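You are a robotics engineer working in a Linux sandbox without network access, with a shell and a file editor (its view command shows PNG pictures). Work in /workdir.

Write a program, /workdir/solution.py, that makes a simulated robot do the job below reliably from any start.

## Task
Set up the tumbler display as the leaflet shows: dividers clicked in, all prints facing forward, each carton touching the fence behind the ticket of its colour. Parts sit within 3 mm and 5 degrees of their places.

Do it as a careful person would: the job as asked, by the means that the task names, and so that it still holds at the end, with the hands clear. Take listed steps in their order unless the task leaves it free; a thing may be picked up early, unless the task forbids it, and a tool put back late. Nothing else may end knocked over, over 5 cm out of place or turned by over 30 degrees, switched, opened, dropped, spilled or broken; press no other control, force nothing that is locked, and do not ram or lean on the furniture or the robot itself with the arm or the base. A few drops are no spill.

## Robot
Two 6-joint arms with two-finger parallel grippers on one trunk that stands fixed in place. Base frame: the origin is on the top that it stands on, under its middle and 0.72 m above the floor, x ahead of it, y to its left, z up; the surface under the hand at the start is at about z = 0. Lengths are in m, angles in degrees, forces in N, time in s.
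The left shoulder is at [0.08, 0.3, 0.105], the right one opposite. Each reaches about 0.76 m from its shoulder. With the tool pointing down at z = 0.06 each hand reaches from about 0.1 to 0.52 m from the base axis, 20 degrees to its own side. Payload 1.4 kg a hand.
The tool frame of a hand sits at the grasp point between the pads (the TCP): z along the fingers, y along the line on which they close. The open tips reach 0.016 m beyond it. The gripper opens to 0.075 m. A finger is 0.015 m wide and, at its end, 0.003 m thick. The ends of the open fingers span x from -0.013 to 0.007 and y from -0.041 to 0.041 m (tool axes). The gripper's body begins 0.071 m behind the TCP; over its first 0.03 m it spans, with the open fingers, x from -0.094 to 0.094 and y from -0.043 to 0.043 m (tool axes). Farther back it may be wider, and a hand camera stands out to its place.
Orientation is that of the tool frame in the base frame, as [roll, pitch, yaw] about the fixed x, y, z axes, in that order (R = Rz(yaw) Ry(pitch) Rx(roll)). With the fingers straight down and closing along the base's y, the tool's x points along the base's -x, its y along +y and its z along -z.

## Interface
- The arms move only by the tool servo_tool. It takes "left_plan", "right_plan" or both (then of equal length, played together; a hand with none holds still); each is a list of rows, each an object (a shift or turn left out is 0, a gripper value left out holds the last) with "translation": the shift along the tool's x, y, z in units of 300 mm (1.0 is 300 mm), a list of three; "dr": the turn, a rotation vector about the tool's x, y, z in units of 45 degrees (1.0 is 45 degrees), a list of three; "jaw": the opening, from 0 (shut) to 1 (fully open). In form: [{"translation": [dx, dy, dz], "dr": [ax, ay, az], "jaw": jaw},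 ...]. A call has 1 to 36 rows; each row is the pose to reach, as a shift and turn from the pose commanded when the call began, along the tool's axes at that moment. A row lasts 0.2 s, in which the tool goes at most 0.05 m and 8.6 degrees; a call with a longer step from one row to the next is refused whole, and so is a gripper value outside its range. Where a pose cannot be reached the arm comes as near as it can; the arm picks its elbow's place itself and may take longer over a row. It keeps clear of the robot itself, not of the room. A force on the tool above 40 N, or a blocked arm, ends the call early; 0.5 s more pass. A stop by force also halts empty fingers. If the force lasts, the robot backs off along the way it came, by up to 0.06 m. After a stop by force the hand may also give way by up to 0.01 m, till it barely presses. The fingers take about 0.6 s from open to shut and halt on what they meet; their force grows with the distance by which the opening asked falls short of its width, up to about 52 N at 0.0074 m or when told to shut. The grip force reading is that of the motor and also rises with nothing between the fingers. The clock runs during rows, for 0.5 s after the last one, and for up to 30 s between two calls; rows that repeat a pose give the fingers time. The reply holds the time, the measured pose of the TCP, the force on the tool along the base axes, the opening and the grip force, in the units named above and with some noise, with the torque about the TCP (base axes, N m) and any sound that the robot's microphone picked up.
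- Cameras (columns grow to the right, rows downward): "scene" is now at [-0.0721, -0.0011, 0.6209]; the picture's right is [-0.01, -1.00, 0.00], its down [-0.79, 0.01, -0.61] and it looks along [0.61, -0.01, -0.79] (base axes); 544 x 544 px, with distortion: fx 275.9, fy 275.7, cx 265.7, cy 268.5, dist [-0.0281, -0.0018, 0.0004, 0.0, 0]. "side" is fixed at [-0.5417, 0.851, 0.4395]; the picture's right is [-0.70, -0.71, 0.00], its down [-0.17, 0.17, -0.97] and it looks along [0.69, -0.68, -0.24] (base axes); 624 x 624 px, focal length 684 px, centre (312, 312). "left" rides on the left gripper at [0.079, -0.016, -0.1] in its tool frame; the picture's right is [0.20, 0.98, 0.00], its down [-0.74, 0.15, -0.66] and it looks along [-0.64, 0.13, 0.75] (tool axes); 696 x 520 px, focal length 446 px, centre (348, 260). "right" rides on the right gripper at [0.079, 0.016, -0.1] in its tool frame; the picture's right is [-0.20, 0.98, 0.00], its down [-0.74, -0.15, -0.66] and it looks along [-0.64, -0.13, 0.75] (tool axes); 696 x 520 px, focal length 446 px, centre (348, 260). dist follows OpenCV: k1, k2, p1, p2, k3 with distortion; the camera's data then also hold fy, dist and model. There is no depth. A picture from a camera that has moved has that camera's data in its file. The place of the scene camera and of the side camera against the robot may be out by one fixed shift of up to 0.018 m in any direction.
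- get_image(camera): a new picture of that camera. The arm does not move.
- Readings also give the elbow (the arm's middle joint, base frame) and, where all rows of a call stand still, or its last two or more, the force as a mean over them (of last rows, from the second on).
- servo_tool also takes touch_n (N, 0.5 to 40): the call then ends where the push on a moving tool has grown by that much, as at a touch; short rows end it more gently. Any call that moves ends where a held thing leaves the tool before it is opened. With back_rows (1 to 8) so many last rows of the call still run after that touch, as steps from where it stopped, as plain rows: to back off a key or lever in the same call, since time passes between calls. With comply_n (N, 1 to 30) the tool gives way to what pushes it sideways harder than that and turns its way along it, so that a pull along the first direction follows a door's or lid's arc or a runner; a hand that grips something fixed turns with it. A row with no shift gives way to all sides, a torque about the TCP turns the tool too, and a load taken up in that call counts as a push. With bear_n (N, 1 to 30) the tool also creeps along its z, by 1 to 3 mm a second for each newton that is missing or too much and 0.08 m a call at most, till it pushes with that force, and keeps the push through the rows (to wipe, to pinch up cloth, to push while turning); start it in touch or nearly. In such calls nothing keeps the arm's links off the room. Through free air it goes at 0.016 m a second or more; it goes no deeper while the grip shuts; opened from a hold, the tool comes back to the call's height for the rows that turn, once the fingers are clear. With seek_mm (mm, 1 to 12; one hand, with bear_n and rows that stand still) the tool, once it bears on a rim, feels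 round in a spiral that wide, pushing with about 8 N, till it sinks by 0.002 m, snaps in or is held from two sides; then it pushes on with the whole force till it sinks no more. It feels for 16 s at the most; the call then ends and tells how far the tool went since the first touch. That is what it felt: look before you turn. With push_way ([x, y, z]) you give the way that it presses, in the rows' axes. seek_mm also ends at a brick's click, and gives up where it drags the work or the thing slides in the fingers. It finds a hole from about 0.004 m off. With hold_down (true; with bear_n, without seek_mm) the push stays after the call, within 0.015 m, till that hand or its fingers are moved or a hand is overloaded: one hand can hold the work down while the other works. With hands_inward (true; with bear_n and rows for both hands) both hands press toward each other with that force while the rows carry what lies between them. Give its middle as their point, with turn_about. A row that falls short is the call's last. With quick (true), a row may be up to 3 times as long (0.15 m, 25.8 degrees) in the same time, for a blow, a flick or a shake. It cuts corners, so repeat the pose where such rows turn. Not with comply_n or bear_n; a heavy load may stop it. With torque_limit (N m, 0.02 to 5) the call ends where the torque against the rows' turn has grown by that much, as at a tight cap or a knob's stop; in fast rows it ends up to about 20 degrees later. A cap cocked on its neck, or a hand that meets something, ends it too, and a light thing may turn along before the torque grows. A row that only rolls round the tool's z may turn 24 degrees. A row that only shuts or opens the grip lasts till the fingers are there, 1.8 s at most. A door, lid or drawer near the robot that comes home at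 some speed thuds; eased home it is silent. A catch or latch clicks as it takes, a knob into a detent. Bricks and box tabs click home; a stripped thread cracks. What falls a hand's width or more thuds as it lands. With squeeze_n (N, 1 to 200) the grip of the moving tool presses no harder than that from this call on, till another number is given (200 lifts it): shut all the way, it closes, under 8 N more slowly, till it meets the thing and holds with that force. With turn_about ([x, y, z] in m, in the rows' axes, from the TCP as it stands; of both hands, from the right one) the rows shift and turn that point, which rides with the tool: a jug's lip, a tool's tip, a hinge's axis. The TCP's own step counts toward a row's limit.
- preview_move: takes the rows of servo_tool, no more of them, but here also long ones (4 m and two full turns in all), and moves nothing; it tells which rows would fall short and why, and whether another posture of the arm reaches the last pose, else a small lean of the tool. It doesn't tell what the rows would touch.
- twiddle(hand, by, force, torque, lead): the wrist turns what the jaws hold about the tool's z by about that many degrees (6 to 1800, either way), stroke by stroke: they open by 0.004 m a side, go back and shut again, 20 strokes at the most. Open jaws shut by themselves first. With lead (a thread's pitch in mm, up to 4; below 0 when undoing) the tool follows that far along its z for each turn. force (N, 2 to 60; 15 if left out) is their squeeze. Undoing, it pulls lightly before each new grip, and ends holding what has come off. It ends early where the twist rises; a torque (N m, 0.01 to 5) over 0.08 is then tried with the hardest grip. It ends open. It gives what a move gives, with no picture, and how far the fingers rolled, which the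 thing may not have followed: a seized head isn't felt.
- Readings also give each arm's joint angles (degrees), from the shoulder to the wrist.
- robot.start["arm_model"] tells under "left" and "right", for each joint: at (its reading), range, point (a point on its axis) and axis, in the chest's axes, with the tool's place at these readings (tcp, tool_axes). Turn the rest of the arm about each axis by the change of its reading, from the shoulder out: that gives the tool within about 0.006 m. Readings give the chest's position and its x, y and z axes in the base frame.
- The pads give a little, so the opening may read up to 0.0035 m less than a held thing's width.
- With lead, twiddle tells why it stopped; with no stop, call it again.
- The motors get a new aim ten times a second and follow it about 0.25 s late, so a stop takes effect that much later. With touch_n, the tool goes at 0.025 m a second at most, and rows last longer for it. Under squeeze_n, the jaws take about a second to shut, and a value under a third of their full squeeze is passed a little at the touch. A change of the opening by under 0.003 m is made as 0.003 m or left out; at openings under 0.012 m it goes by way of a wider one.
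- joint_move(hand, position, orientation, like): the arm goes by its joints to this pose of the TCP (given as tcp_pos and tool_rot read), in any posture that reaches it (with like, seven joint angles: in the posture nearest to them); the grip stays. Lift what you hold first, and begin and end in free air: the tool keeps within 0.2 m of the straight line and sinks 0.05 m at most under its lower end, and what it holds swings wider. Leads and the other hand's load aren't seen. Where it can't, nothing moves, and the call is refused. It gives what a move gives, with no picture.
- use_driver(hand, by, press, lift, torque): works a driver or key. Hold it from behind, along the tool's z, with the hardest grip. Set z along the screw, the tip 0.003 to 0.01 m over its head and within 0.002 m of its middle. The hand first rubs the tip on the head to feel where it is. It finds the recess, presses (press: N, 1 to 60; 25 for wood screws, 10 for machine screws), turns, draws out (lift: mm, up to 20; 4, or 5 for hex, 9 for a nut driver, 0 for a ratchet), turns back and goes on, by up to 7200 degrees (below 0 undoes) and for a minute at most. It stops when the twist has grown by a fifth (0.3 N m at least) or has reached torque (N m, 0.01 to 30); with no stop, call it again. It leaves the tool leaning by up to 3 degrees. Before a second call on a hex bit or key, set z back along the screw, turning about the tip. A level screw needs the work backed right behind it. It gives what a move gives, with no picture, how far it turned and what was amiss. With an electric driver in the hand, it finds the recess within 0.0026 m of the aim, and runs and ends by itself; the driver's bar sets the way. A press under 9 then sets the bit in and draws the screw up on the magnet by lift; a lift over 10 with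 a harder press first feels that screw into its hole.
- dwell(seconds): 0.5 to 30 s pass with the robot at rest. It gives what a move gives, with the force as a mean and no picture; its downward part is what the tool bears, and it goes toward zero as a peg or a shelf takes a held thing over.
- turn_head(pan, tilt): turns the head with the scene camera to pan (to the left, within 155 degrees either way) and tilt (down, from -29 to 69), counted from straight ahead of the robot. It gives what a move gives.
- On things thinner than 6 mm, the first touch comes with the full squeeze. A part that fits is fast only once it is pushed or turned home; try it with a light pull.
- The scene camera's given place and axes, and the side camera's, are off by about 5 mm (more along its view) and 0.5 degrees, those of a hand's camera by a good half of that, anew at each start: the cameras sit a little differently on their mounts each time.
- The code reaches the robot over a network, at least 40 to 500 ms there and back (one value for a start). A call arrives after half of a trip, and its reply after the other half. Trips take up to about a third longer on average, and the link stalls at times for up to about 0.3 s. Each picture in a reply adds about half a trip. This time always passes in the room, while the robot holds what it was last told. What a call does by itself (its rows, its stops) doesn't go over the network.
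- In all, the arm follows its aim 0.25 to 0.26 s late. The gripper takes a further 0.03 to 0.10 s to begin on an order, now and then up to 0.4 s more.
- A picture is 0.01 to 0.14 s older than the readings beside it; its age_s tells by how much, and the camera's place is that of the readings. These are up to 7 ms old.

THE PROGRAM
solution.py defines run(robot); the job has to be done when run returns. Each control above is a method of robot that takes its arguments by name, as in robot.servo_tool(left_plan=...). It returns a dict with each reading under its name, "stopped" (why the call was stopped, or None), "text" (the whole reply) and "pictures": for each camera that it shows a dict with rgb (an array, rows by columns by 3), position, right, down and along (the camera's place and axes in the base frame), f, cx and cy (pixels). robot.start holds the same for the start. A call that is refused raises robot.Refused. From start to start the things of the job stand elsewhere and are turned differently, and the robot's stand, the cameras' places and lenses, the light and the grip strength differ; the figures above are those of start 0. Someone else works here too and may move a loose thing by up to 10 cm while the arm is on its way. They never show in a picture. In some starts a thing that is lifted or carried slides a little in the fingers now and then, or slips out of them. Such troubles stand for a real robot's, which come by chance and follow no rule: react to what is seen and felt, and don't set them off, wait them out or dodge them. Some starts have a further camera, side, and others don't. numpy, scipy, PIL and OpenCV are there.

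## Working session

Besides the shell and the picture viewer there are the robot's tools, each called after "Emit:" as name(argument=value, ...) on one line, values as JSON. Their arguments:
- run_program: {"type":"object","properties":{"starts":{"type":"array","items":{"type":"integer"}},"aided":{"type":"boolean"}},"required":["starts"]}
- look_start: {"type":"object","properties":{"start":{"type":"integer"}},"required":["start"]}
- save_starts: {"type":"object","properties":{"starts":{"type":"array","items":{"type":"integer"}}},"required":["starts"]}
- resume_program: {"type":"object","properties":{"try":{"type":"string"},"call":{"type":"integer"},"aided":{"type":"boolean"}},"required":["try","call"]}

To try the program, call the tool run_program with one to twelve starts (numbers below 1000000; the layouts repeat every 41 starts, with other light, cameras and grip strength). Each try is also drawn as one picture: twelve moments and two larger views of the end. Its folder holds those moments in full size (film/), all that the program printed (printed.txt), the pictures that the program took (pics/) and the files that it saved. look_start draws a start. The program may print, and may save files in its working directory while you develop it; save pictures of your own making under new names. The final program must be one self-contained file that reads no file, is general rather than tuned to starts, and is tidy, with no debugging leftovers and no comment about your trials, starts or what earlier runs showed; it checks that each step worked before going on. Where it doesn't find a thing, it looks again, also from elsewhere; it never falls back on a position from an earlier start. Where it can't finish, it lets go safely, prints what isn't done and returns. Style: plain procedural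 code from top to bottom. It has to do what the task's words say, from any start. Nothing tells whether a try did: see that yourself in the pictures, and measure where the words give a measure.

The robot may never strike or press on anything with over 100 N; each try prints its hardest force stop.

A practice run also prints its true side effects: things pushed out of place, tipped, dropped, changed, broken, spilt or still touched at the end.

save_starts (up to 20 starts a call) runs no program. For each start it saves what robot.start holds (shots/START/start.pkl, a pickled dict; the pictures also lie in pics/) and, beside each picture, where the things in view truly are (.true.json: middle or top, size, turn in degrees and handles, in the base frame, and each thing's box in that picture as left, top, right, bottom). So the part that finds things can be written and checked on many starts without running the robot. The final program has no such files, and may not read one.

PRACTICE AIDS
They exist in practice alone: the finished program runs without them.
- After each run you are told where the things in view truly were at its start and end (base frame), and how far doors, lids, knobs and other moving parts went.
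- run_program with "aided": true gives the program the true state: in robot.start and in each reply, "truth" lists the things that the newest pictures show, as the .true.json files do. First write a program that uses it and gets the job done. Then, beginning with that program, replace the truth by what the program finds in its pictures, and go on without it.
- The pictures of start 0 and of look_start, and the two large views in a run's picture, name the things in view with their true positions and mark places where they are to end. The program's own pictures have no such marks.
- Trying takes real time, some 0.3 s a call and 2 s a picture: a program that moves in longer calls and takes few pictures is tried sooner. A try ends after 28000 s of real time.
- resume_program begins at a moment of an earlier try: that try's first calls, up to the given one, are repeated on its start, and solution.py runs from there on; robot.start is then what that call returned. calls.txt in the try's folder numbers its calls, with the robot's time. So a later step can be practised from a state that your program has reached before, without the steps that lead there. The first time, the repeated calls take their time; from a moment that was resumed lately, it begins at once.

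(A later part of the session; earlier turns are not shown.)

```bash
cd /workdir; cat src/e_motion.py
```

```text
# ---------------------------------------------------------------- moving an arm

ROOM = [box(shift(z=-1), (4000, 4000, 1000)), box(shift(-0.04), (150, 80, 700)), box(np.eye(4), (100, 100, 100))]
PARKED = {hand: np.array([-25 * SIDE[hand], -30, 72, 48, 0, 0]) * DEG for hand in HANDS}
STIFFNESS = np.array([80, 80, 80, 10, 10, 10])
SHORT = 'the arm did not get there'
EMPTY = 0.0012
WEIGHT = {'header': 0.45, 'carton': 1.0}
FRICTION = np.array([0.12, 0.25, 0.14, 0.16, 0.18, 0.16]) * DEG


class Trouble(Exception):
    """A step did not work."""


def other(hand):
    return HANDS[1 - HANDS.index(hand)]


def read(reply):
    for hand, arm in ARMS.items():
        R = Rotation.from_euler('xyz', reply[hand + '_tool_rot'], degrees=True).as_matrix()
        q = (np.array(reply[hand + '_joint angles'])[[0, 1, 3, 4, 5, 6]] - (0, 0, 0, 0, 90, 0)) * DEG
        q[[0, 4, 5]] *= SIDE[hand]
        arm['q'] = angles_near(hand, pose(R, reply[hand + '_tcp_pos']), q)
        arm['width'] = reply[hand + '_gripper_width']
        arm['force'] = np.array(reply[hand + '_contact_force'])


def check_grips():
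    """Notes a part that has left the fingers as lost somewhere under them."""
    for hand in HANDS:
        for name in riders_of(hand):
            if ARMS[hand]['width'] < max(EMPTY, SIZE[THINGS[name]['kind']][1] * MM - 0.008):
                here = pose_of(name)
                set_thing(name, None, place(*here[:2, 3], yaw_of(here)), ON_TABLE, lost=True)
                raise Trouble(f'the {name} slipped out of the fingers')


def send(hand, aims, opening=None, **options):
    """Gives the motors these angles, a row each. Tells why the arm stopped early, if it did."""
    arm = ARMS[hand]
    for first in range(0, len(aims), 36):
        part = aims[first:first + 36]
        steps = [twist(inv(fk(hand, arm['aim'])) @ T) for T in fk(hand, part)]
        rows = [{'translation': list(v[:3] / 0.3), 'dr': list(v[3:] / (45 * DEG))} for v in steps]
        if opening is not None:
            rows[0]['jaw'] = float(np.clip(opening / OPENING, 0, 1))
        reply = WORLD['robot'].servo_tool(**{hand + '_plan': rows}, **options)
        DEV.sent(hand, part, opening, options, reply)  #D
        read(reply)
        arm['aim'] = part[-1]
        arm['heard'] += reply['text']
        check_grips()
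        if reply['stopped'] or 'out of reach' in reply['text']:
            DEV.say('  stopped:', reply['stopped'], [x for x in reply['text'].splitlines() if 'short' in x])  #D
            arm['aim'] = arm['q']
            return reply['stopped'] or SHORT
    return None


def in_rows(hand, way, step, angle):
    """Spaces rows along a finely sampled way, so that the tool goes at most a step and an angle from row to row."""
    D = inv(fk(hand, way[:-1])) @ fk(hand, way[1:])
    turns = Rotation.from_matrix(D[:, :3, :3]).magnitude()
    count = np.r_[0, np.cumsum(np.maximum(norm(D[:, :3, 3], axis=1) / step, turns / (angle * DEG)) + 1e-6)]
    marks = np.linspace(0, count[-1], int(count[-1]) + 2)[1:]
    return np.stack([np.interp(marks, count, angles) for angles in way.T], 1)


def drive(hand, way, step=0.008, angle=3, pushes=0, **options):
    """Takes the arm through true joint angles. The soft joints' aim leads by their friction and by their load:
    what the hand holds, and the pushes that it is to give (forces, and torques about the origin)."""
    arm, tools = ARMS[hand], fk(hand, way)
    pushes = pushes + np.zeros((len(way), 6))
    for name in riders_of(hand):
        kind = THINGS[name]['kind']
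        middle = (tools @ THINGS[name]['at'] @ shift(z=SIZE[kind][2] * MM / 2))[:, :3, 3]
        pushes += np.c_[0 * middle + (0, 0, 1), np.cross(middle, (0, 0, 1))] * WEIGHT.get(kind, 0)
    pushes[:, 3:] -= np.cross(tools[:, :3, 3], pushes[:, :3])
    way = motor_angles(hand, way) + arm['trim'] + np.einsum('nij,ni->nj', jacobian(hand, way), pushes) / STIFFNESS
    aims = [arm['aim']]
    for before, now in zip(np.vstack([arm['aim'] - FRICTION * arm['lead'], way]), way):
        arm['lead'] = np.clip(arm['lead'] + (now - before) / (0.06 * DEG), -1, 1)
        aims.append(np.clip(now + FRICTION * arm['lead'], LOW - 6 * DEG * (np.arange(6) % 2 == 0), HIGH + 1.5 * DEG))
    return send(hand, in_rows(hand, np.array(aims), step, angle), **options)


def reach(hand, T):
    """Joint angles for tool poses. Where the wrist cannot bend far enough, the tool leans outward about its TCP."""
    for _ in range(4):
        q = ik(hand, T)
        over = np.clip(q[..., 3] - ARMS[hand]['bias'][3] - HIGH[3] + DEG, 0, 6 * DEG)
        axis = shift(*T[..., :3, 3].T) @ turn(2, q[..., 0])
        T = axis @ turn(1, -0.7 * over) @ inv(axis) @ T
    return q


def between(A, B):
    """Poses along the straight line from A to B."""
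    v = twist(inv(A) @ B)
    count = int(max(norm(v[:3]) / (4 * MM), norm(v[3:]) / DEG)) + 3
    return A @ small_moves(np.linspace(0, 1, count + 1)[1:, None] * v)


def glide(hand, goals, step=0.008, pushes=None, **options):
    """Takes the tool along straight lines through these poses, each with its push. With pushes, the first
    pose is where it should be already."""
    if pushes is None:
        goals, pushes = [pose_of(hand)] + goals, np.zeros((len(goals) + 1, 6))
    lines = [between(A, B) for A, B in zip(goals, goals[1:])]
    way = reach(hand, np.concatenate(lines))
    if slack(way).min() < -7:
        raise Trouble('a pose is out of reach')
    pushes = np.vstack([np.linspace(a, b, len(line) + 1)[1:] for a, b, line in zip(pushes, pushes[1:], lines)])
    return drive(hand, way, step, pushes=pushes, **options)


def settle(hand, goal, point):
    """Takes the tool through free air to a pose, and trims the aim until the readings put a point that rides with
    the tool (base frame, at that pose) in its place."""
    arm = ARMS[hand]
    for _ in range(5):
        stop = glide(hand, [pose_of(hand), goal], 0.005, np.zeros((2, 6)))
        if stop and 'left the tool' not in stop:
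            raise Trouble('the hand met something')
        miss = carry(pose_of(hand) @ inv(goal), point[None])[0] - point
        DEV.say('    settle', f(miss), g(arm['trim'] / DEG, 2))  #D
        if norm(miss) < 0.001:
            break
        arm['trim'] = np.clip(arm['trim'] + 0.7 * (ik(hand, goal) - true_angles(hand)), -0.8 * DEG, 0.8 * DEG)


def push(force, T):
    """A force along the axes of the frame T at its origin, as a force and a torque about the base frame's."""
    force = T[:3, :3] @ force
    return np.r_[force, np.cross(T[:3, 3], force)]


def grip(hand, opening, squeeze=200):
    """Opens or shuts the fingers. Tells why they stopped early, if they did."""
    return send(hand, np.array([ARMS[hand]['aim']] * 3), opening, squeeze_n=squeeze)


def obstacles(*left_out):
    """Boxes for all that stands in the room, but for these things."""
    standing = [name for name, thing in THINGS.items() if thing['on'] not in HANDS and name not in left_out]
    zones = [box(pose_of(name), *zone) for name in standing for zone in KEEP_OUT.get(THINGS[name]['kind'], [])]
    return ROOM + boxes_of(standing) + zones + WORLD['unknown']


def load_balls(name):
    """Balls along the edges of a held thing, in the tool's frame."""
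    points = THINGS[name]['shape']['points']
    points = points[np.unique(np.round(points / 0.025), axis=0, return_index=True)[1]]
    return np.c_[carry(THINGS[name]['at'], points), np.full(len(points), 0.003)]


def arm_boxes(hand, q):
    """The room that the other arm must leave to this one."""
    frames = joint_frames(hand, q)
    return [box(shift(*BASE[hand]), (130, 130, 150), (0, 0, -105)), box(frames[1], (150, 150, 350), (0, 0, -10)),
            box(frames[2], (170, 140, 330), (-20, 0, -10)), box(frames[6], (260, 150, 300), (5, 0, -260))]


def clearance(hand, q, at_tool, boxes, others=True):
    """How far the arm at these angles is from the boxes and from what the robot keeps free round itself."""
    centres, radii = arm_balls(hand, q, at_tool)
    least = gap(centres, radii, boxes)
    tool, size = centres[..., -len(at_tool):, :], at_tool[:, 3]
    foot = tool - BASE[hand]
    foot[..., 2] = np.maximum(foot[..., 2], 0)
    frames = joint_frames(hand, q)
    least = np.minimum(least, ((frames[4][..., :3, 3] - BASE[hand]) * frames[0][..., :3, 0]).sum(-1) - 0.03)
    upper = carry(inv(frames[1]), tool)
    upper[..., 2] -= np.clip(upper[..., 2], 0, UPPER)
    least = np.minimum(least, (np.minimum(norm(foot, axis=-1) - 0.07, norm(upper, axis=-1) - 0.055) - size).min(-1))
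    rest = true_angles(other(hand)) if others else PARKED[other(hand)]
    return np.minimum(least, gap(centres, radii, arm_boxes(other(hand), rest)))


def find_way(hand, start, goal, at_tool, boxes):
    """A way between two sets of joint angles that keeps clear of the room, and how clear it is all along."""
    need = min(0.015, *(clearance(hand, np.array([start, goal]), at_tool, boxes) - 0.003))
    marks = np.r_[np.linspace(0, 1, 10)[1:] ** 2, np.linspace(1, 2, 9)[1:], 3 - np.linspace(1, 0, 10)[1:] ** 2]
    blend = np.maximum(0, 1 - np.abs(marks[:, None] - np.arange(4)))
    for scatters in ((0, 25, 15, 8, 30, 12, 6), (50, 30, 15, 8, 20, 10, 4), (70, 40, 25, 12, 30, 15, 6)) * 2:
        best = np.linspace(start, goal, 4)
        for attempt, scatter in enumerate(scatters):
            ways = np.repeat(best[None], 70 if scatter else 1, 0)
            noise = RANDOM.normal(size=(len(ways) - 1, 2, 6)) * 0.6 + RANDOM.normal(size=(len(ways) - 1, 1, 6)) * 0.8
            ways[1:, 1:3] = np.clip(ways[1:, 1:3] + noise * scatter * DEG * (0.5, 0.8, 0.8, 1, 0.6, 0.6),
                                    LOW + 6 * DEG, HIGH - 6 * DEG)
            gaps = clearance(hand, blend @ ways, at_tool, boxes)
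            lengths = norm(np.diff(blend @ ways, axis=1, prepend=ways[:, :1]), axis=-1)
            risk = 2500 * np.maximum(0, 0.045 - gaps) ** 2 + 2000 * np.maximum(0, need + 0.001 - gaps)
            best = ways[(lengths * (1 + risk) + 0.02 * risk).sum(1).argmin()]
            way = np.vstack([np.linspace(a, b, 40, endpoint=False) for a, b in zip(best, best[1:])] + [goal])
            gaps = clearance(hand, way, at_tool, boxes)
            if gaps.min() >= need and (attempt >= 3 or gaps[20:-20].min() > min(0.03, need + 0.012)):
                DEV.say('    travel', hand, attempt, 'gap', g(gaps[[0, 30, 60, 90, -1]] / MM, 0), g(gaps.min() / MM), g(goal / DEG, 0))  #D
                return way, gaps
    DEV.say('  no way', hand, g(gaps[::10] / MM, 0), g(start / DEG, 0), g(goal / DEG, 0))  #D
    raise Trouble('there is no clear way for the arm')


def travel(hand, goal, opening=None):
    """Takes the arm to these true joint angles. The fingers shut to an opening before it, or open to it after."""
    arm = ARMS[hand]
    if opening is not None and opening < arm['width'] - 0.002:
        grip(hand, opening)
    at_tool = np.vstack([hand_balls(hand, arm['width'])] + [load_balls(name) for name in riders_of(hand)])
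    arm['trim'] = np.zeros(6)
    for attempt in range(3):
        way, gaps = find_way(hand, true_angles(hand), goal, at_tool, obstacles() + boxes_of(riders_of(other(hand))))
        stop = drive(hand, way, np.clip(gaps * 0.9, 0.012, 0.044), 7.5)
        if not stop and np.abs(arm['aim'] - arm['q']).max() < 4 * DEG:
            break
        arm['aim'] = arm['q']
        if attempt == 2 or stop not in (None, SHORT):
            raise Trouble(stop or SHORT)
    if opening is not None and opening > arm['width'] + 0.002:
        grip(hand, opening)


def parked(hand):
    return np.abs(true_angles(hand) - PARKED[hand]).max() < 10 * DEG


def park(hand):
    if not parked(hand):
        travel(hand, PARKED[hand])
```

```bash
cd /workdir; cat src/g_grasps.py src/h_parts.py
```

```text
# ---------------------------------------------------------------- choosing grasps

# The steps of the leaflet: each part with its place along the deck, in mm.
LANES = {'yellow': -66, 'pink': 0, 'blue': 66}
STEPS = ([('header', 0)] + [('divider', x) for x in (-99, -33, 33, 99)] + [('fence', 0)]
         + [(kind, x) for kind in ('carton', 'ticket') for x in LANES.values()])
# For each kind of thing, in m and degrees: the opening to come with and to let go with, how far the hand stands
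# back, how far it lifts, the length of the foot, its depth in the deck, the tilt and lean to go in with and how
# deep, how far it can lean in its slot, and by how many mm and degrees it may seem off its place in the end.
HANDLING = {
    'header': dict(opening=0.03, loose=0.016, back=0.06, lift=0.027, foot=0.21, depth=0.031, tilt=4.5, lean=5,
                   deep=0.006, play=2.2, within=(3, 3, 8, 5, 2, 3)),
    'divider': dict(opening=0.022, loose=0.014, back=0.045, lift=0.035, foot=0.08, depth=0.01, tilt=6, lean=7,
                    deep=0.006, within=(4, 4, 5, 7, 5, 5)),
    'fence': dict(opening=0.022, loose=0.012, back=0.04, lift=0.035, foot=0.21, depth=0.011, tilt=5, lean=5,
                  deep=0.006, play=5.2, within=(3, 3, 4, 9, 2, 3)),
    'ticket': dict(opening=0.02, loose=0.012, back=0.035, lift=0.035, foot=0.048, depth=0.011, tilt=7, lean=17,
                   deep=0.003, play=5.2, within=(3, 3, 4, 9, 5, 5)),
    'carton': dict(opening=0.075, loose=0.07, back=0.06, lift=0.03, foot=0.056, depth=0.0, tilt=9, lean=2.5,
                   within=(3.5, 2, 3, 5, 5, 4.5)),
    'deck': dict(opening=0.036, loose=0.03, back=0.04, lift=0.0)}

PRESS = {'divider': 26}


def homes(kind, x):
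    """The place of a part on the deck; a plain part may go in either way round."""
    y, rim = {'header': (72, 38), 'divider': (8, 18), 'fence': (-52, 18), 'ticket': (-75, 18), 'carton': (-22.5, 18)}[kind]
    turns = {'divider': [90, -90], 'fence': [0, 180]}.get(kind, [0])
    return place(x * MM, y * MM, np.array(turns) * DEG, rim * MM - HANDLING[kind]['depth'])


def parts_for(kind, x):
    """The parts that are still to be set and would do for a step."""
    return [name for name, thing in THINGS.items() if thing['kind'] == kind and not thing.get('done')
            and LANES.get(thing.get('colour'), x) == x]


def grasp_set(kind):
    """Poses of the tool on a thing, how much each is disliked, and the way back from it in the tool's axes.
    The deck is held by its ridge."""
    tilts = np.arange(-60, 61, 7.5)
    if kind == 'header':
        spots = [(x, 160, a) for x in np.linspace(-75, 75, 5) for a in tilts]
        spots += [(k * 80, z, k * a) for k in (-1, 1) for z in (70, 100, 130, 160) for a in np.arange(25, 101, 10)]
    else:
        xs, z = {'divider': (np.arange(-24, 25, 12), 38), 'fence': (np.arange(-82.5, 83, 16.5), 34), 'carton': ([0], 107),
                 'ticket': ([-6, 0, 6], 37), 'deck': (np.arange(-90, 91, 30), 38)}[kind]
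        spots = [(x, z - 6 * abs(np.sin(a * DEG)) * (kind != 'deck'), a) for x in xs for a in tilts]
    faces = np.arange(0, 360, 90 if kind == 'carton' else 180) * DEG
    poses = np.array([shift(y=RIDGE[1][1] * MM * (kind == 'deck')) @ turn(2, face) @ shift(x * MM, 0, z * MM)
                      @ turn(1, np.pi + a * DEG) for x, z, a in spots for face in faces])
    best = {'header': 35, 'fence': 45}.get(kind, 0)
    dislike = [abs(abs(x) - best) / SIZE[kind][0] + (a / 70) ** 2 * (0.2 if kind == 'header' else 1) for x, _, a in spots]
    body = hand_balls('right', 0)[FINGERS:] * (1, 0, 1, 1)
    free = gap(carry(poses, body[:, :3]), body[:, 3], [box(np.eye(4), SIZE[kind])]) > 0.003
    away = np.tile([0, 0, -HANDLING[kind]['back']], (len(poses), 1))
    aside = (kind == 'header') & (np.abs(poses[:, 0, 3]) > 0.078)
    away[aside] = poses[aside, 0, :3] * np.sign(poses[aside, :1, 3]) * 0.055
    return poses[free], np.repeat(dislike, len(faces))[free], shift(*away[free].T)


GRASPS = {kind: grasp_set(kind) for kind in HANDLING}


def entering(kind, end, side, at, tilt=1.0, lean=1.0):
    """The pose of a part against its place. It tilts to one end and leans to one side, so that one corner of its
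    foot is the lowest; that corner is this far from where it is to end."""
    how = HANDLING[kind]
    corner = shift(end * how['foot'] / 2)
    return (corner @ shift(*at) @ turn(0, -side * lean * how['lean'] * DEG)
            @ turn(1, end * tilt * how['tilt'] * DEG) @ inv(corner))


# A ticket goes in leaning forward, for the hand has no room before the cartons. Then the opened
# fingers stand it up, so that it drops home: they are where they would hold it in this pose.
TICKET_GUIDE = shift(0, -0.0025, 0.04) @ turn(0, 22 * DEG) @ shift(z=-0.03)
# The poses of the tool from which it nudges a plate upright, how much each is disliked, and the opening to come with.
FENCE_SPOTS = [(x, a, face) for x in np.linspace(-0.099, 0.099, 13) for a in (-0.5, -0.25, 0, 0.25, 0.5) for face in (0, np.pi)]
ON_TOP = (GRASPS['header'][0][:, 2, 3] > 0.15) & (np.abs(GRASPS['header'][0][:, 0, 3]) < 0.078)
NUDGES = {'header': (shift(z=0.026) @ GRASPS['header'][0][ON_TOP], GRASPS['header'][1][ON_TOP], 0.03),
          'ticket': (TICKET_GUIDE @ GRASPS['ticket'][0], GRASPS['ticket'][1], 0.02),
          'fence': (np.array([shift(x, -0.009, 0.028) @ turn(0, 33 * DEG) @ turn(2, face) @ shift(z=0.007 * abs(a))
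                              @ turn(1, np.pi + a) @ shift(z=-0.016) for x, a, face in FENCE_SPOTS]),
                    np.array([3 * abs(x) + a * a for x, a, _ in FENCE_SPOTS]), 0)}


def taking(kind, T):
    """The poses that the tool passes to take a thing at T, for each grasp."""
    G = T @ GRASPS[kind][0]
    return np.stack([G, G @ GRASPS[kind][2], shift(z=HANDLING[kind]['lift']) @ G])


def setting(kind, T, grasps=None):
    """The poses that the tool passes to set a part into its place T, for each grasp."""
    if kind == 'carton':
        seated, above = np.eye(4), entering(kind, 1, 1, (0.003, 0.008, 0.06), lean=0)
    else:
        seated = TICKET_GUIDE if kind == 'ticket' else np.eye(4)
        above = entering(kind, 1, -1, (0, 0, 0.03 + HANDLING[kind]['depth']), 0, kind == 'ticket')
    G, _, away = grasps or GRASPS[kind]
    return np.stack([T @ seated @ G, T @ seated @ G @ away, T @ above @ G])


def ease(hand, poses, opening, boxes, press=0):
    """How easily the arm takes all poses along the first axis, and presses down in the first with a force:
    from 0 (just) to 1; below 0 it can't. In the second, where the hand stands back, the tool may lean."""
    q = ik(hand, poses)
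    q[1, ..., 3] -= np.clip(q[1, ..., 3] - 75 * DEG, 0, 8 * DEG)
    score = np.minimum((slack(q - ARMS[hand]['bias']).min(0) - 1) / 20, 1)
    some = score > 0
    if press and some.any():
        aim = q[0, some] - press * jacobian(hand, q[0, some])[:, 2] / STIFFNESS
        room = clearance(hand, aim, hand_balls(hand, 0)[FINGERS:], ROOM[1:], False) / 0.015
        score[some] = np.minimum(score[some], np.minimum(slack(aim - ARMS[hand]['bias']) / 10 + 0.2, room))
    if boxes and some.any():
        balls = hand_balls(hand, opening)
        body = clearance(hand, q[:, some], balls[FINGERS:], boxes, False) / 0.015
        fingers = (gap(carry(poses[:, some], balls[:FINGERS, :3]), balls[:FINGERS, 3], boxes) + 0.002) / 0.005
        score[some] = np.minimum(score[some], np.minimum(body, fingers).min(0))
    return score


def grasp_scores(name, sources, places):
    """For each hand, each pair of a source and a place, and each grasp: how well it brings a part there."""
    kind = THINGS[name]['kind']
    boxes, how = obstacles(name), HANDLING[kind]
    both = np.array([np.minimum(ease(hand, taking(kind, sources[:, None]), how['opening'], boxes),
                                ease(hand, setting(kind, places[:, None]), how['loose'], boxes, PRESS.get(kind)))
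                     for hand in HANDS])
    tried = THINGS[name].setdefault('tried', np.zeros((2, 1, both.shape[-1])))
    return np.where(both > 0, np.sqrt(np.abs(both)) - 0.5 * GRASPS[kind][1] - tried, -np.inf)


def best_grasp(name, places):
    """The score, hand, grasp and place with which a part gets most easily to one of these places (base frame)."""
    scores = grasp_scores(name, pose_of(name)[None], places)
    hand, k, grasp = np.unravel_index(scores.argmax(), scores.shape)
    return scores.max(), HANDS[hand], grasp, k


# ---------------------------------------------------------------- taking and setting the parts
# The thing 'place' is where the held part is to go: on the deck, or back in its rack.

CARTON_SQUEEZE = 9


def lose(name):
    THINGS[name]['lost'] = True
    raise Trouble(f'the {name} is not where it was')


def upright(name):
    """A thing's pose, but for the lean of a small plate in its slot: closing fingers take that out."""
    T = pose_of(name)
    return T if THINGS[name]['kind'] == 'header' else place(*T[:2, 3], yaw_of(T), T[2, 3])


def close_on(hand, name, chosen, thickness):
    """Comes up to a thing, looking as it goes, and grips it with the chosen grasp. Gives that grasp's pose."""
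    kind, base = THINGS[name]['kind'], THINGS[name]['on']
    grasp, _, away = (part[chosen] for part in GRASPS[kind])
    travel(hand, reach(hand, upright(name) @ grasp @ away), HANDLING[kind]['opening'])
    doubt(name, IN_SLOT if base else ON_TABLE)
    for ahead in (0.5, 0):
        if name not in look([hand], *[base] * bool(base), name):
            lose(name)
        ARMS[hand]['away'] = shift(*away[:3, 3] * (1 - ahead))
        if glide(hand, [upright(name) @ grasp @ shift(*away[:3, 3] * k) for k in (ahead + 0.4, ahead)]):
            raise Trouble(f'the hand met something on its way to the {name}')
    stop = grip(hand, 0, CARTON_SQUEEZE if kind == 'carton' else 200)
    DEV.say('  gripped', ARMS[hand]['width'], f(inv(pose_of(name) @ grasp) @ pose_of(hand)))  #D
    if stop or not max(EMPTY, thickness - 0.0035) < ARMS[hand]['width'] < thickness + 0.002:
        grip(hand, HANDLING[kind]['opening'])
        lose(name)
    return grasp


def let_go(hand, opening):
    """Opens the fingers and draws the hand back the way it came."""
    grip(hand, opening)
    away, ARMS[hand]['away'] = ARMS[hand]['away'], None
    glide(hand, [pose_of(hand) @ away])


def take(hand, name, chosen):
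    """Takes a part with this grasp and lifts it out."""
    kind = THINGS[name]['kind']
    THINGS[name]['tried'][HANDS.index(hand), 0, chosen] += 0.15 * (kind != 'carton')
    grasp = close_on(hand, name, chosen, SIZE[kind][1] * MM)
    start = upright(name)
    lift = HANDLING[kind]['lift'] + (kind in ('header', 'carton') and THINGS[name]['on'] == 'deck') * 0.02
    x, _, z, _, pitch, _ = twist(inv(grasp) @ inv(start) @ pose_of(hand))
    held = grasp @ shift(x, 0, z) @ turn(1, pitch)
    set_thing(name, hand, inv(held), [0] * 6, retries=0)
    if glide(hand, [start @ shift(z=lift) @ held]):
        raise Trouble(f'the {name} did not come out')
    slid(name, (2.5, 0.3, 2.5, 0.5, 2, 0.5))
    look([hand], name)


def tool_for(name, T):
    """The tool's pose with a held part at the pose T against its place."""
    return pose_of('place') @ T @ inv(THINGS[name]['at'])


def put(hand, name, stages, end=0, step=0.003):
    """Takes a held part through stages against its place: a pose each, and the force (N)
    with which the middle or an end of its foot is to push there."""
    foot, stages = pose_of('place') @ shift(end * HANDLING[THINGS[name]['kind']]['foot'] / 2), stages[:1] + stages
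    stop = glide(hand, [tool_for(name, T) for T, _ in stages], step, [push(force, foot) for _, force in stages], angle=1.2)
    if stop:
        raise Trouble(f'with the {name}: {stop}')


def offset(name, end=0):
    """Where the middle or an end of a part's foot is against its place, and how it is turned."""
    corner = shift(end * HANDLING[THINGS[name]['kind']]['foot'] / 2)
    return twist(inv(pose_of('place') @ corner) @ pose_of(name) @ corner)


def measure(eyes, name, end=0):
    """Looks at a part and at what it is to go into, and gives its offset."""
    base = THINGS['place']['on']
    if THINGS[name]['on'] in HANDS:
        slid(name, IN_HAND)
    found = look(eyes, base, name)
    for thing in (base, name):
        if thing not in found and thing not in look({*eyes, 'scene'}, thing):
            lose(thing)
    DEV.say('  offset', f(offset(name, end)), 'sd', f(np.sqrt(np.diag(doubt_between(name, base, pose_of(name))))), [ARMS[h]['force'] for h in HANDS if riders_of(h)])  #D
    DEV.check(name)  #D
    return offset(name, end)


def hover(hand, name, T):
    """Brings a held part to a pose against its place and the other hand to where it sees that.
    Gives the cameras to look with."""
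    travel(hand, reach(hand, tool_for(name, T)))
    watching = watch(other(hand), name, THINGS['place']['on'])
    return [other(hand)] * watching + [hand] + ['scene'] * (name == 'header' or not watching)


def feel(hand, name, end, pose_for, at, way, mark, most, load=0.0, peck=0.0):
    """Slides a corner of a held part from a point along a way, bearing down with a load (N), until it has passed
    a mark on that way or holds against the most push. Gives where it got to, and whether it was held. With a
    peck (N) the corner is pressed down wherever it catches, and counts as held only if it then sinks."""
    way, force = np.array(way), 0.0
    if peck:
        put(hand, name, [(pose_for(at), (0, 0, -peck))], end)
    start = now = offset(name, end)[:3]
    for _ in range(36):
        here = at + way * ((now - at) @ way)
        put(hand, name, [(pose_for(here + 0.0015 * way), force * way - (0, 0, load))], end)
        before, now = now, offset(name, end)[:3]
        gone = (now - before) @ way
        DEV.trail.append(np.r_[now / MM, force])  #D
        if peck and (now[2] < max(start[2], before[2] - 0.0006) or force > 1.2):
            here = at + way * ((now - at) @ way - 0.0005 * force)
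            put(hand, name, [(pose_for(here), -0.4 * way - (0, 0, peck))], end)
            DEV.trail.append(np.r_[offset(name, end)[:3] / MM, -peck])  #D
            if offset(name, end)[2] < start[2] - 0.0017:
                DEV.felt(way, start, True)  #D
                return offset(name, end)[:3], True
        force = max(0.0, force + 0.5 * (gone < 0.0007) - 0.4 * (gone > 0.0025))
        if force > most or now @ way > mark:
            break
    DEV.felt(way, start, force > most and not peck)  #D
    return now, force > most and not peck


def bearable(name, end):
    """The pushes (N) along a held plate and down that a corner of its foot takes without its turning in the fingers."""
    x, _, z = inv(THINGS[name]['at'])[:3, 3]
    return np.clip(0.22 / z, 1.4, 2.4), np.clip(0.25 / abs(end * HANDLING[THINGS[name]['kind']]['foot'] / 2 - x), 2, 3.5)


def find_slot(hand, name):
    """Lowers one corner of a held plate beside its slot, and feels for the slot and then for its end.
    The place is moved to where it was felt. Gives that end and the side that the plate leans to."""
    kind, goal, rim = THINGS[name]['kind'], THINGS['place']['at'], THINGS['place']['depth']
    ways = [(end, side) for end in (-1, 1) for side in (-1, 1) if kind != 'ticket' or side < 0]
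    q = ik(hand, np.array([[tool_for(name, entering(kind, *way, (0, 0, z))) for way in ways] for z in (rim + 0.02, rim - 0.005)]))
    room = np.minimum(clearance(hand, q, hand_balls(hand, 0.004), obstacles()) / MM, slack(q)).min(0)
    liking = [2 * bearable(name, end)[1] + 2 * end * goal[1, 0] - 3 * side * goal[1, 1] * (kind == 'fence') for end, side in ways]
    end, side = ways[(np.minimum(room, 12) + liking - 20 * (room < 0)).argmax()]
    DEV.say('  ways', g(room), end, side, g(bearable(name, end)))  #D
    pose_for, inset = partial(entering, kind, end, side), 0.005 - 0.002 * (end * goal[1, 0] < -0.5)
    along, down = bearable(name, end)
    eyes = hover(hand, name, pose_for((-end * inset, -side * 0.003, rim + 0.03)))
    for back in (0.0035, 0.005, 0.0025, 0.0065):
        measure(eyes, name, end)
        at = np.array([-end * inset, -side * back, rim + 0.007])
        glide(hand, [tool_for(name, pose_for(at + (0, 0, z))) for z in (0.006, 0.003)], 0.005)
        measure(eyes, name, end)
        settle(hand, tool_for(name, pose_for(at)), (pose_of('place') @ shift(end * HANDLING[kind]['foot'] / 2))[:3, 3] + (0, 0, at[2]))
        top, rests = feel(hand, name, end, pose_for, at, (0, 0, -1), 0.006 - rim, 1.4)
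        at[2] = top[2] - 0.001
        now, sunk = feel(hand, name, end, pose_for, at, (0, side, 0), 0.005, 3.4, 1.3, down) if rests else (top, False)
        if sunk and abs(now[1]) < 0.0045:
            at[1:] = now[1], top[2] - HANDLING[kind]['deep']
            now, stops = feel(hand, name, end, pose_for, at, (end, 0, 0), 0.009, along, 0.8)
            put(hand, name, [(pose_for((now[0], *at[1:])), (0, 0, -1.5))], end)
            now = offset(name, end)[:3]
            DEV.say('  felt', f(now - (0, 0, rim)), 'top', f(top - (0, 0, rim)), stops)  #D
            if stops and now[2] < top[2] - 0.0012:
                THINGS['place']['at'] = goal @ shift(end * max(end * now[0] - 0.0008, -0.0025), now[1], top[2] - rim)
                return end, side
        glide(hand, [shift(z=rim + 0.014 - offset(name, end)[2]) @ pose_of(hand)], 0.005)
    raise Trouble(f'the {name} does not find its slot')


def check_seat(name):
    """Takes a close look at a part that was set in. Tells whether it sits right."""
    kind, thing = THINGS[name]['kind'], THINGS[name]
    facing = ANYHOW if kind == 'carton' else FACE_ON
    set_thing('place', thing['on'], thing['home'], [0] * 6)
    thing['at'] = thing['home']
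    for hand in best_eyes(name, facing) * 2:
        set_thing(name, thing['on'], thing['home'], (3, 7, 0.5, 0.5, 0.5, 3) if kind == 'carton' else (1, 0.7, 3, 3.5, 1.5, 0.4))
        if inspect(name, [hand], facing):
            DEV.say('  seat', name, f(offset(name)))  #D
            DEV.check(name)  #D
            return (np.abs(offset(name)) <= np.array(HANDLING[kind]['within']) * np.repeat([MM, DEG], 3)).all()
    lose(name)


def release(hand, name):
    """Lets a part go in its place and checks that it sits there."""
    set_thing(name, THINGS['place']['on'], THINGS[name]['home'], IN_SLOT)
    let_go(hand, HANDLING[THINGS[name]['kind']]['loose'])
    if not check_seat(name):
        raise Trouble(f'the {name} does not sit right')


def insert(hand, name):
    """Sets a held plate into its slot and presses it home; a divider must click."""
    kind, rim = THINGS[name]['kind'], THINGS['place']['depth']
    ARMS[hand]['heard'] = ''
    end, side = find_slot(hand, name)
    force = (end * 0.8 * bearable(name, end)[0], 0, -1.5)
    put(hand, name, [(entering(kind, end, side, (end * 0.001, 0, rim - deep), tilt, lean), force)
                     for deep, tilt, lean in ((0.006, 1, 1), (0.006, 1, 0), (0.008, 0, 0))] + [(np.eye(4), (0, 0, -2))], end)
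    DEV.say('  level', f(offset(name)))  #D
    if max(offset(name, end)[2] for end in (-1, 1)) > rim - 0.001:
        raise Trouble(f'the {name} sticks on the rim of its slot')
    clicks, before = kind == 'divider' and THINGS['place']['on'] == 'deck', 2
    for force in (12, 18, 24, 30, 35) if clicks else (4, 7, 11):
        put(hand, name, [(np.eye(4), (0, 0, -before)), (np.eye(4), (0, 0, -force))])
        DEV.say('  press', force, f(offset(name)), ARMS[hand]['force'], [x for x in ARMS[hand]['heard'].splitlines() if 'heard' in x])  #D
        before, home = force, 'snap' in ARMS[hand]['heard'] if clicks else offset(name)[2] < 0.001
        if home:
            break
    put(hand, name, [(np.eye(4), (0, 0, -force)) for force in (before, 1, 0)], step=0.006)
    if not home and (clicks or offset(name)[2] > rim / 2):
        raise Trouble(f'the {name} does not go home')
    release(hand, name)


def lean_of(hand, name):
    """How far a seated plate leans forward in the play of its slot, as a hand's camera sees it; NaN if it doesn't."""
    thing = THINGS[name]
    set_thing(name, thing['on'], thing['home'], (0.7, 0.4, 0.4, 0.8 * HANDLING[thing['kind']]['play'], 0.3, 0.3))
    lean = twist(inv(thing['home']) @ thing['at'])[3] if name in look([hand], thing['on'], name) else np.nan
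    DEV.say('  lean', name, g(lean / DEG))  #D
    DEV.check(name)  #D
    return lean


def leans(name):
    """Looks along a seated plate, and tells whether it leans by over half of its play."""
    for hand in best_eyes(name, EDGE_ON):
        park(other(hand))
        if watch(hand, name, THINGS[name]['on'], facing=EDGE_ON):
            lean = lean_of(hand, name)
            if not np.isnan(lean):
                return abs(lean) > 0.55 * HANDLING[THINGS[name]['kind']]['play'] * DEG
    return True


def stand_up(hand, name, guide):
    """Nudges a plate until it stands upright in its slot, with the tool at about this pose against its place:
    the fence with the shut fingers from the front, the others between the opened ones."""
    kind = THINGS[name]['kind']
    _, thickness, height = np.array(SIZE[kind]) * MM
    straddles = kind != 'fence'
    ARMS[hand]['away'] = inv(guide) @ shift(0, 0 if straddles else -0.012, 0.03) @ guide
    if straddles:
        glide(hand, [pose_of('place') @ shift(y=y) @ guide for y in (0.002, -0.002, 0.001, 0)], 0.002, opening=thickness + 0.008)
        grip(hand, thickness + 0.004)
    for _ in range(4 if straddles else 6):
        settle(hand, pose_of('place') @ guide, (pose_of('place') @ guide)[:3, 3])
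        lean = lean_of(hand, name)
        if not (abs(lean) if straddles else lean) > 0.45 * HANDLING[kind]['play'] * DEG:
            break
        guide = shift(y=np.clip(0.8 * lean * height, -0.002, 0.002)) @ guide
    let_go(hand, 0.018 * straddles)


def straighten(name):
    """Looks at a plate and nudges it for as long as it leans in the play of its slot. Tells whether it sits there."""
    guides, dislike, opening = NUDGES[THINGS[name]['kind']]
    for more in (True, True, True, False):
        seated = check_seat(name)
        if seated and not leans(name):
            break
        tools = pose_of('place') @ guides
        eases = np.array([ease(hand, np.stack([tools, shift(z=0.03) @ tools]), opening, obstacles(name)) for hand in HANDS])
        if not more or eases.max() <= 0:
            print(f'The {name} may lean in its slot.')
            break
        liking = eases - 0.5 * dislike + RANDOM.uniform(0, 0.15, eases.shape)
        k, chosen = np.unravel_index(np.where(eases > 0, liking, -9).argmax(), eases.shape)
        hand, guide = HANDS[k], guides[chosen]
        DEV.say('NUDGE', name, hand, f(guide), eases.max())  #D
        park(other(hand))
        travel(hand, reach(hand, pose_of('place') @ shift(z=0.03) @ guide), opening)
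        ARMS[hand]['away'] = inv(guide) @ shift(z=0.03) @ guide
        for z in (0.016, 0):
            look([hand], THINGS[name]['on'], name)
            goal = pose_of('place') @ shift(z=z) @ guide
            settle(hand, goal, (goal @ shift(z=0.016))[:3, 3])
        stand_up(hand, name, guide)
    return seated


def insert_ticket(hand, name):
    """Puts a ticket's foot into its slot, then stands it up with the opened fingers, so that it drops home."""
    rim = THINGS['place']['depth']
    end, side = find_slot(hand, name)
    put(hand, name, [(entering('ticket', end, side, (end * 0.001, 0, rim - 0.004), tilt), (end * 1.5, 0, -1.5)) for tilt in (1, 0, 0)], end)
    DEV.say('  level', f(offset(name)))  #D
    if max(offset(name, end)[2] for end in (-1, 1)) > rim - 0.0008:
        raise Trouble(f'the {name} sticks on the rim of its slot')
    put(hand, name, [(inv(pose_of('place')) @ pose_of(name), (0, 0, 0))])
    guide = TICKET_GUIDE @ inv(THINGS[name]['at'])
    set_thing(name, THINGS['place']['on'], THINGS[name]['home'], IN_SLOT)
    grip(hand, 0.008)
    stand_up(hand, name, guide)
    if not straighten(name):
        raise Trouble(f'the {name} does not sit right')
```

```bash
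cd /workdir; cat src/i_cartons.py src/m_steps.py src/z_run.py
```

```text
# ---------------------------------------------------------------- the cartons


def free_places(name):
    """Poses for a carton on the bare table, clear of all else."""
    places = place(RANDOM.uniform(0.15, 0.48, 3000), RANDOM.uniform(-0.6, 0.6, 3000), RANDOM.uniform(-np.pi, np.pi, 3000))
    places = places[gap(carry(places, spots([0], [0], (10, 120))), 0.04, obstacles(name)[1:]) > 0.035]
    view, round_it = take_view('scene'), carry(places, spots((-55, 0, 55), (-55, 0, 55), [1]))
    seen = visible(view, round_it.reshape(-1, 3)).reshape(-1, 9)
    bare = pixel(painted(view, ['table', 'wood']), project(view, carry(inv(pose_of(view['camera'])), round_it)))
    return places[(seen & ~bare).sum(1) < 2][:250]


def free_spot(name, goal):
    """A pose on the table to which a hand can bring a carton: one from which a hand can take it on to its goal,
    or without a goal, one that is out of the deck's way. Also gives the score of the worse of those grasps."""
    places = free_places(name)
    first = grasp_scores(name, pose_of(name)[None], places).max((0, 2))
    second = first if goal is None else np.maximum(grasp_scores(name, places, goal[None]).max((0, 2)), -3)
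    far = norm(places[:, :2, 3] - pose_of('deck')[:2, 3], axis=1)
    k = (first + second + (8 * np.minimum(far, 0.45) if goal is None else -far)).argmax()
    return places[k], min(first[k], second[k])


def set_down(hand, name, spot):
    """Stands a held carton on a spot of the table."""
    travel(hand, reach(hand, spot @ shift(z=0.035) @ inv(THINGS[name]['at'])))
    slid(name, IN_HAND)
    look([hand, 'scene'], name)
    glide(hand, [spot @ shift(z=z) @ inv(THINGS[name]['at']) for z in (0.03, 0.004, -0.004)], 0.004)
    DEV.say('  set', f(inv(spot) @ pose_of(name)), ARMS[hand]['force'])  #D
    glide(hand, [pose_of(hand)])
    here = pose_of(name)
    set_thing(name, None, place(*here[:2, 3], yaw_of(here)), (4, 4, 0.1, 0, 0, 3))
    let_go(hand, HANDLING['carton']['loose'])
    if not look([hand, 'scene'], name):
        lose(name)


def move_carton(name, spot):
    _, hand, grasp, _ = best_grasp(name, spot[None])
    DEV.say('TURN', name, hand, f(spot))  #D
    park(other(hand))
    take(hand, name, grasp)
    set_down(hand, name, spot)


def make_room(name, within, aside):
    """Moves the nearest carton that can be moved away from a thing, but for those set aside before.
    Tells whether there was one."""
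    far = {carton: norm(pose_of(carton)[:2, 3] - pose_of(name)[:2, 3]) for carton in CARTONS}
    for carton in sorted(CARTONS, key=far.get):
        if THINGS[carton]['on'] is None and 0 < far[carton] < within and carton not in aside:
            spot, score = free_spot(carton, None)
            if score > -1:
                aside.append(carton)
                move_carton(carton, spot)
                return True
    return False


def shelve(hand, name):
    """Lowers a held carton into its lane, one edge first, and slides it up to the fence, foot first."""
    pose_for = partial(entering, 'carton', 1, 1)
    eyes = hover(hand, name, pose_for((0.011, 0.008, 0.075), lean=0))
    measure(eyes, name)
    if THINGS[name]['votes'].argmax():
        raise Trouble(f'the {name} faces the wrong way')
    for x in (-0.003, -0.006, 0):
        glide(hand, [tool_for(name, pose_for((x, 0.008, z), lean=0)) for z in (0.06, 0.056)], 0.005)
        measure(eyes, name)
        settle(hand, tool_for(name, pose_for((x, 0.008, 0.052), lean=0)), pose_of('place')[:3, 3] + (0, 0, 0.052))
        put(hand, name, [(pose_for((x, 0.008, z), tilt, 0), (0, 0, 0)) for x, z, tilt in
                         ((x, 0.052, 1), (x, 0.0415, 1), (0.004, 0.0405, 1), (0.004, 0.039, 0), (0.001, 0.035, 0))])
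        miss = measure(eyes, name)
        if miss[2] < 0.0415 and abs(miss[4]) < 4 * DEG:
            break
    else:
        raise Trouble(f'the {name} does not find its lane')
    glide(hand, [tool_for(name, pose_for((0, 0.008, z), 0)) for z in (0.034, 0.007)], 0.005)
    measure(eyes, name)
    push_up(hand, name)
    release(hand, name)


def push_up(hand, name):
    """Feels for the deck under a held carton and then for the fence before it.
    One that is held by its sides would swing in the fingers, so it goes only just as far as the fence."""
    pose_for, at = partial(entering, 'carton', 0, 1, tilt=0), np.array([0, 0.008, 0.007])
    swings = abs(THINGS[name]['at'][1, 0]) > 0.5
    settle(hand, tool_for(name, pose_for(at)), pose_of('place')[:3, 3])
    at[2] = feel(hand, name, 0, pose_for, at, (0, 0, -1), 0.006, 1.4)[0][2] + 0.001
    at[1] = feel(hand, name, 0, pose_for, at, (0, -1, 0), 0.0018 if swings else 0.008, 2)[0][1]
    stages = [(0.001, 1, 0, 0.3), (0.002, 1, 0, 0.7)] if swings else [(0.001, 1, 1, 0.5), (0.002, 0, 0.5, 1), (0.002, 0, 0, 1)]
    put(hand, name, [(pose_for(at - (0, 0, z), lean=lean), (0, -force, -down)) for z, lean, force, down in stages], step=0.002)
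    DEV.say('  pushed', f(offset(name)))  #D
    DEV.check(name)  #D


# ---------------------------------------------------------------- the steps


def held():
    """The hands that hold a part, each with that part."""
    return [(hand, name) for hand in HANDS for name in riders_of(hand)]


def ease_of_held(hand, name, places):
    """How easily a held part gets to each of these places with the grip that the hand has on it."""
    kind, grasp = THINGS[name]['kind'], (inv(THINGS[name]['at'])[None], 0, ARMS[hand]['away'][None])
    return ease(hand, setting(kind, places[:, None], grasp), HANDLING[kind]['loose'], obstacles(), PRESS.get(kind))[:, 0]


def set_in(hand, name, base, goal, depth):
    set_thing('place', base, goal, [0] * 6, depth=depth)
    THINGS[name]['home'] = goal
    park(other(hand))
    {'carton': shelve, 'ticket': insert_ticket}.get(THINGS[name]['kind'], insert)(hand, name)


def in_rack(name):
    """The rack of a plate, its place there and the depth of that slot."""
    rack = next(rack for rack, slots in RACKS.items() if name in slots)
    return rack, RACKS[rack][name], SHAPES[rack]['blocks'][0][0][2] * MM - RACKS[rack][name][2, 3]


def fits_back(hand, name):
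    """Tells whether a held part can go back where it came from."""
    return name in CARTONS or ease_of_held(hand, name, pose_of(in_rack(name)[0]) @ in_rack(name)[1][None])[0] > 0


def put_back(hand, name):
    """Puts a held part back: a plate in its rack if the hand gets there, else on the table."""
    DEV.say('PUT BACK', name)  #D
    if name not in CARTONS and fits_back(hand, name):
        set_in(hand, name, *in_rack(name))
    else:
        places = free_places(name)
        set_down(hand, name, places[ease_of_held(hand, name, places).argmax()])


def fetch(kind, x):
    """Takes a part for a step. A carton that no grasp brings straight to its place is turned on the table first."""
    goals = homes(kind, x)
    for name in parts_for(kind, x) * 3 * (kind == 'carton'):
        if not face_front(name):
            inspect(name, nearer_first(pose_of(name)[:3, 3]), FACE_ON)
    aside = []
    for turns in range(6):
        plans = {name: best_grasp(name, pose_of('deck') @ goals) for name in parts_for(kind, x)}
        name = max(plans, key=lambda name: plans[name][0] + 9 * (THINGS[name]['on'] == 'deck'))
        score, hand, chosen, _ = plans[name]
        if kind != 'carton' or score > 0.5 or turns == 5:
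            break
        spot, better = free_spot(name, pose_of('deck') @ goals[0])
        if better > score + 0.2:
            move_carton(name, spot)
        elif score > -1 or not make_room(name, 0.16, aside):
            break
    DEV.say('PLAN', name, x, score, hand, f(GRASPS[kind][0][chosen]))  #D
    if score < -1:
        raise Trouble(f'no hand can bring the {name} to its place')
    park(other(hand))
    take(hand, name, chosen)


def check_table():
    """Looks whether the loose things still stand where they were, and finds them again if they don't."""
    view = take_view('scene')
    for name in ['deck', 'leaflet stand'] + CARTONS:
        if name in THINGS and THINGS[name]['on'] is None and not locate(view, name):
            THINGS[name]['lost'] |= visible(view, carry(pose_of(name), marks_of(name)[0][1])).mean() > 0.5
    survey()


def do_step(steps):
    """Does the first of these steps of the leaflet."""
    kind, x = steps[0]
    goals = homes(kind, x)
    check_table()
    for hand, name in held():
        if kind == 'carton':
            face_front(name)
        THINGS[name]['retries'] += 1
        awkward = THINGS[name]['retries'] > 2 or ease_of_held(hand, name, pose_of('deck') @ goals).max() <= 0
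        if name not in parts_for(kind, x) or awkward and fits_back(hand, name):
            put_back(hand, name)
    if not held():
        arrange(steps)
        fetch(kind, x)
    hand, name = held()[0]
    set_in(hand, name, 'deck', goals[ease_of_held(hand, name, pose_of('deck') @ goals).argmax()], HANDLING[kind]['depth'])
    THINGS[name].update(done=steps[0], home=goals[0])
    DEV.say('DONE', name, f(offset(name)))  #D


def review(*kinds):
    """Looks over the parts of these kinds, and stands upright what leans. Gives the steps that have to be done again."""
    check_table()
    for kind in kinds:
        names = [name for name, thing in THINGS.items() if thing['kind'] == kind and thing.get('done')]
        wrong = [name for name in names if not (check_seat if kind == 'carton' else straighten)(name)]
        DEV.say('REVIEW', kind, wrong)  #D
        if wrong:
            return [THINGS[name].pop('done') for name in wrong]
    return []


def get_clear(hand):
    """Takes a hand away from where it was working, with what it holds, and parks it."""
    arm = ARMS[hand]
    arm['aim'] = arm['q']
    with suppress(Trouble):
        for name in riders_of(hand):
            glide(hand, [shift(z=max(0.005, 0.06 - pose_of(name)[2, 3])) @ pose_of(hand)])
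        if not riders_of(hand) and arm['away'] is not None:
            let_go(hand, min(OPENING, arm['width'] + 0.015))
    with suppress(Trouble):
        park(hand)


def recover():
    """Gets the hands clear after something went wrong, and finds again what is lost."""
    WORLD['unknown'] = []
    for hand in sorted(HANDS, key=lambda hand: ARMS[hand]['away'] is not None):
        get_clear(hand)
    for _, name in held():
        THINGS[name]['lost'] = False
        slid(name, SLID)
    check_table()
    for name in [name for name, thing in THINGS.items() if thing.get('lost') and name not in missing()]:
        doubt(name, (3, 1, 5, 5, 3, 1))
        for hands in (nearer_first(pose_of(name)[:3, 3]), nearer_first(pose_of(name)[:3, 3])[::-1]):
            if THINGS[name]['lost'] and inspect(name, hands):
                THINGS[name]['lost'] = False


def persist(action, *arguments):
    """Does something, and after trouble tries it again."""
    for attempt in range(8):
        try:
            if attempt:
                recover()
            return action(*arguments)
        except (Trouble, WORLD['robot'].Refused) as trouble:
            print('Trouble:', trouble)
            last = trouble
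    raise Trouble(last)

def set_up(steps):
    """Works off the steps. The display is looked over once the cartons are in, and again at the end."""
    for hand in HANDS:
        drive(hand, way_up(hand), 0.025, 7)
        calibrate(hand)
    persist(get_to_know)
    for _ in range(2 * len(STEPS)):
        persist(do_step, steps)
        if steps.pop(0)[0] == 'carton' and steps == STEPS[-3:]:
            steps[:0] = persist(review, 'carton', 'fence')
        if not steps:
            steps[:0] = persist(review, 'carton', 'header', 'fence', 'ticket', 'carton')
        if not steps:
            return
    raise Trouble('parts keep coming out of place')


def run(robot):
    begin(robot)
    steps = list(STEPS)
    try:
        set_up(steps)
        print('The display is set up.')
    except (Trouble, robot.Refused) as trouble:
        left = ', '.join(f'the {kind} at {x} mm' for kind, x in steps)
        print(f'Not done: {left or "the last check"} ({trouble}).')
    for hand, name in held():
        with suppress(Trouble):
            persist(put_back, hand, name)
    for hand in HANDS:
        get_clear(hand)
```

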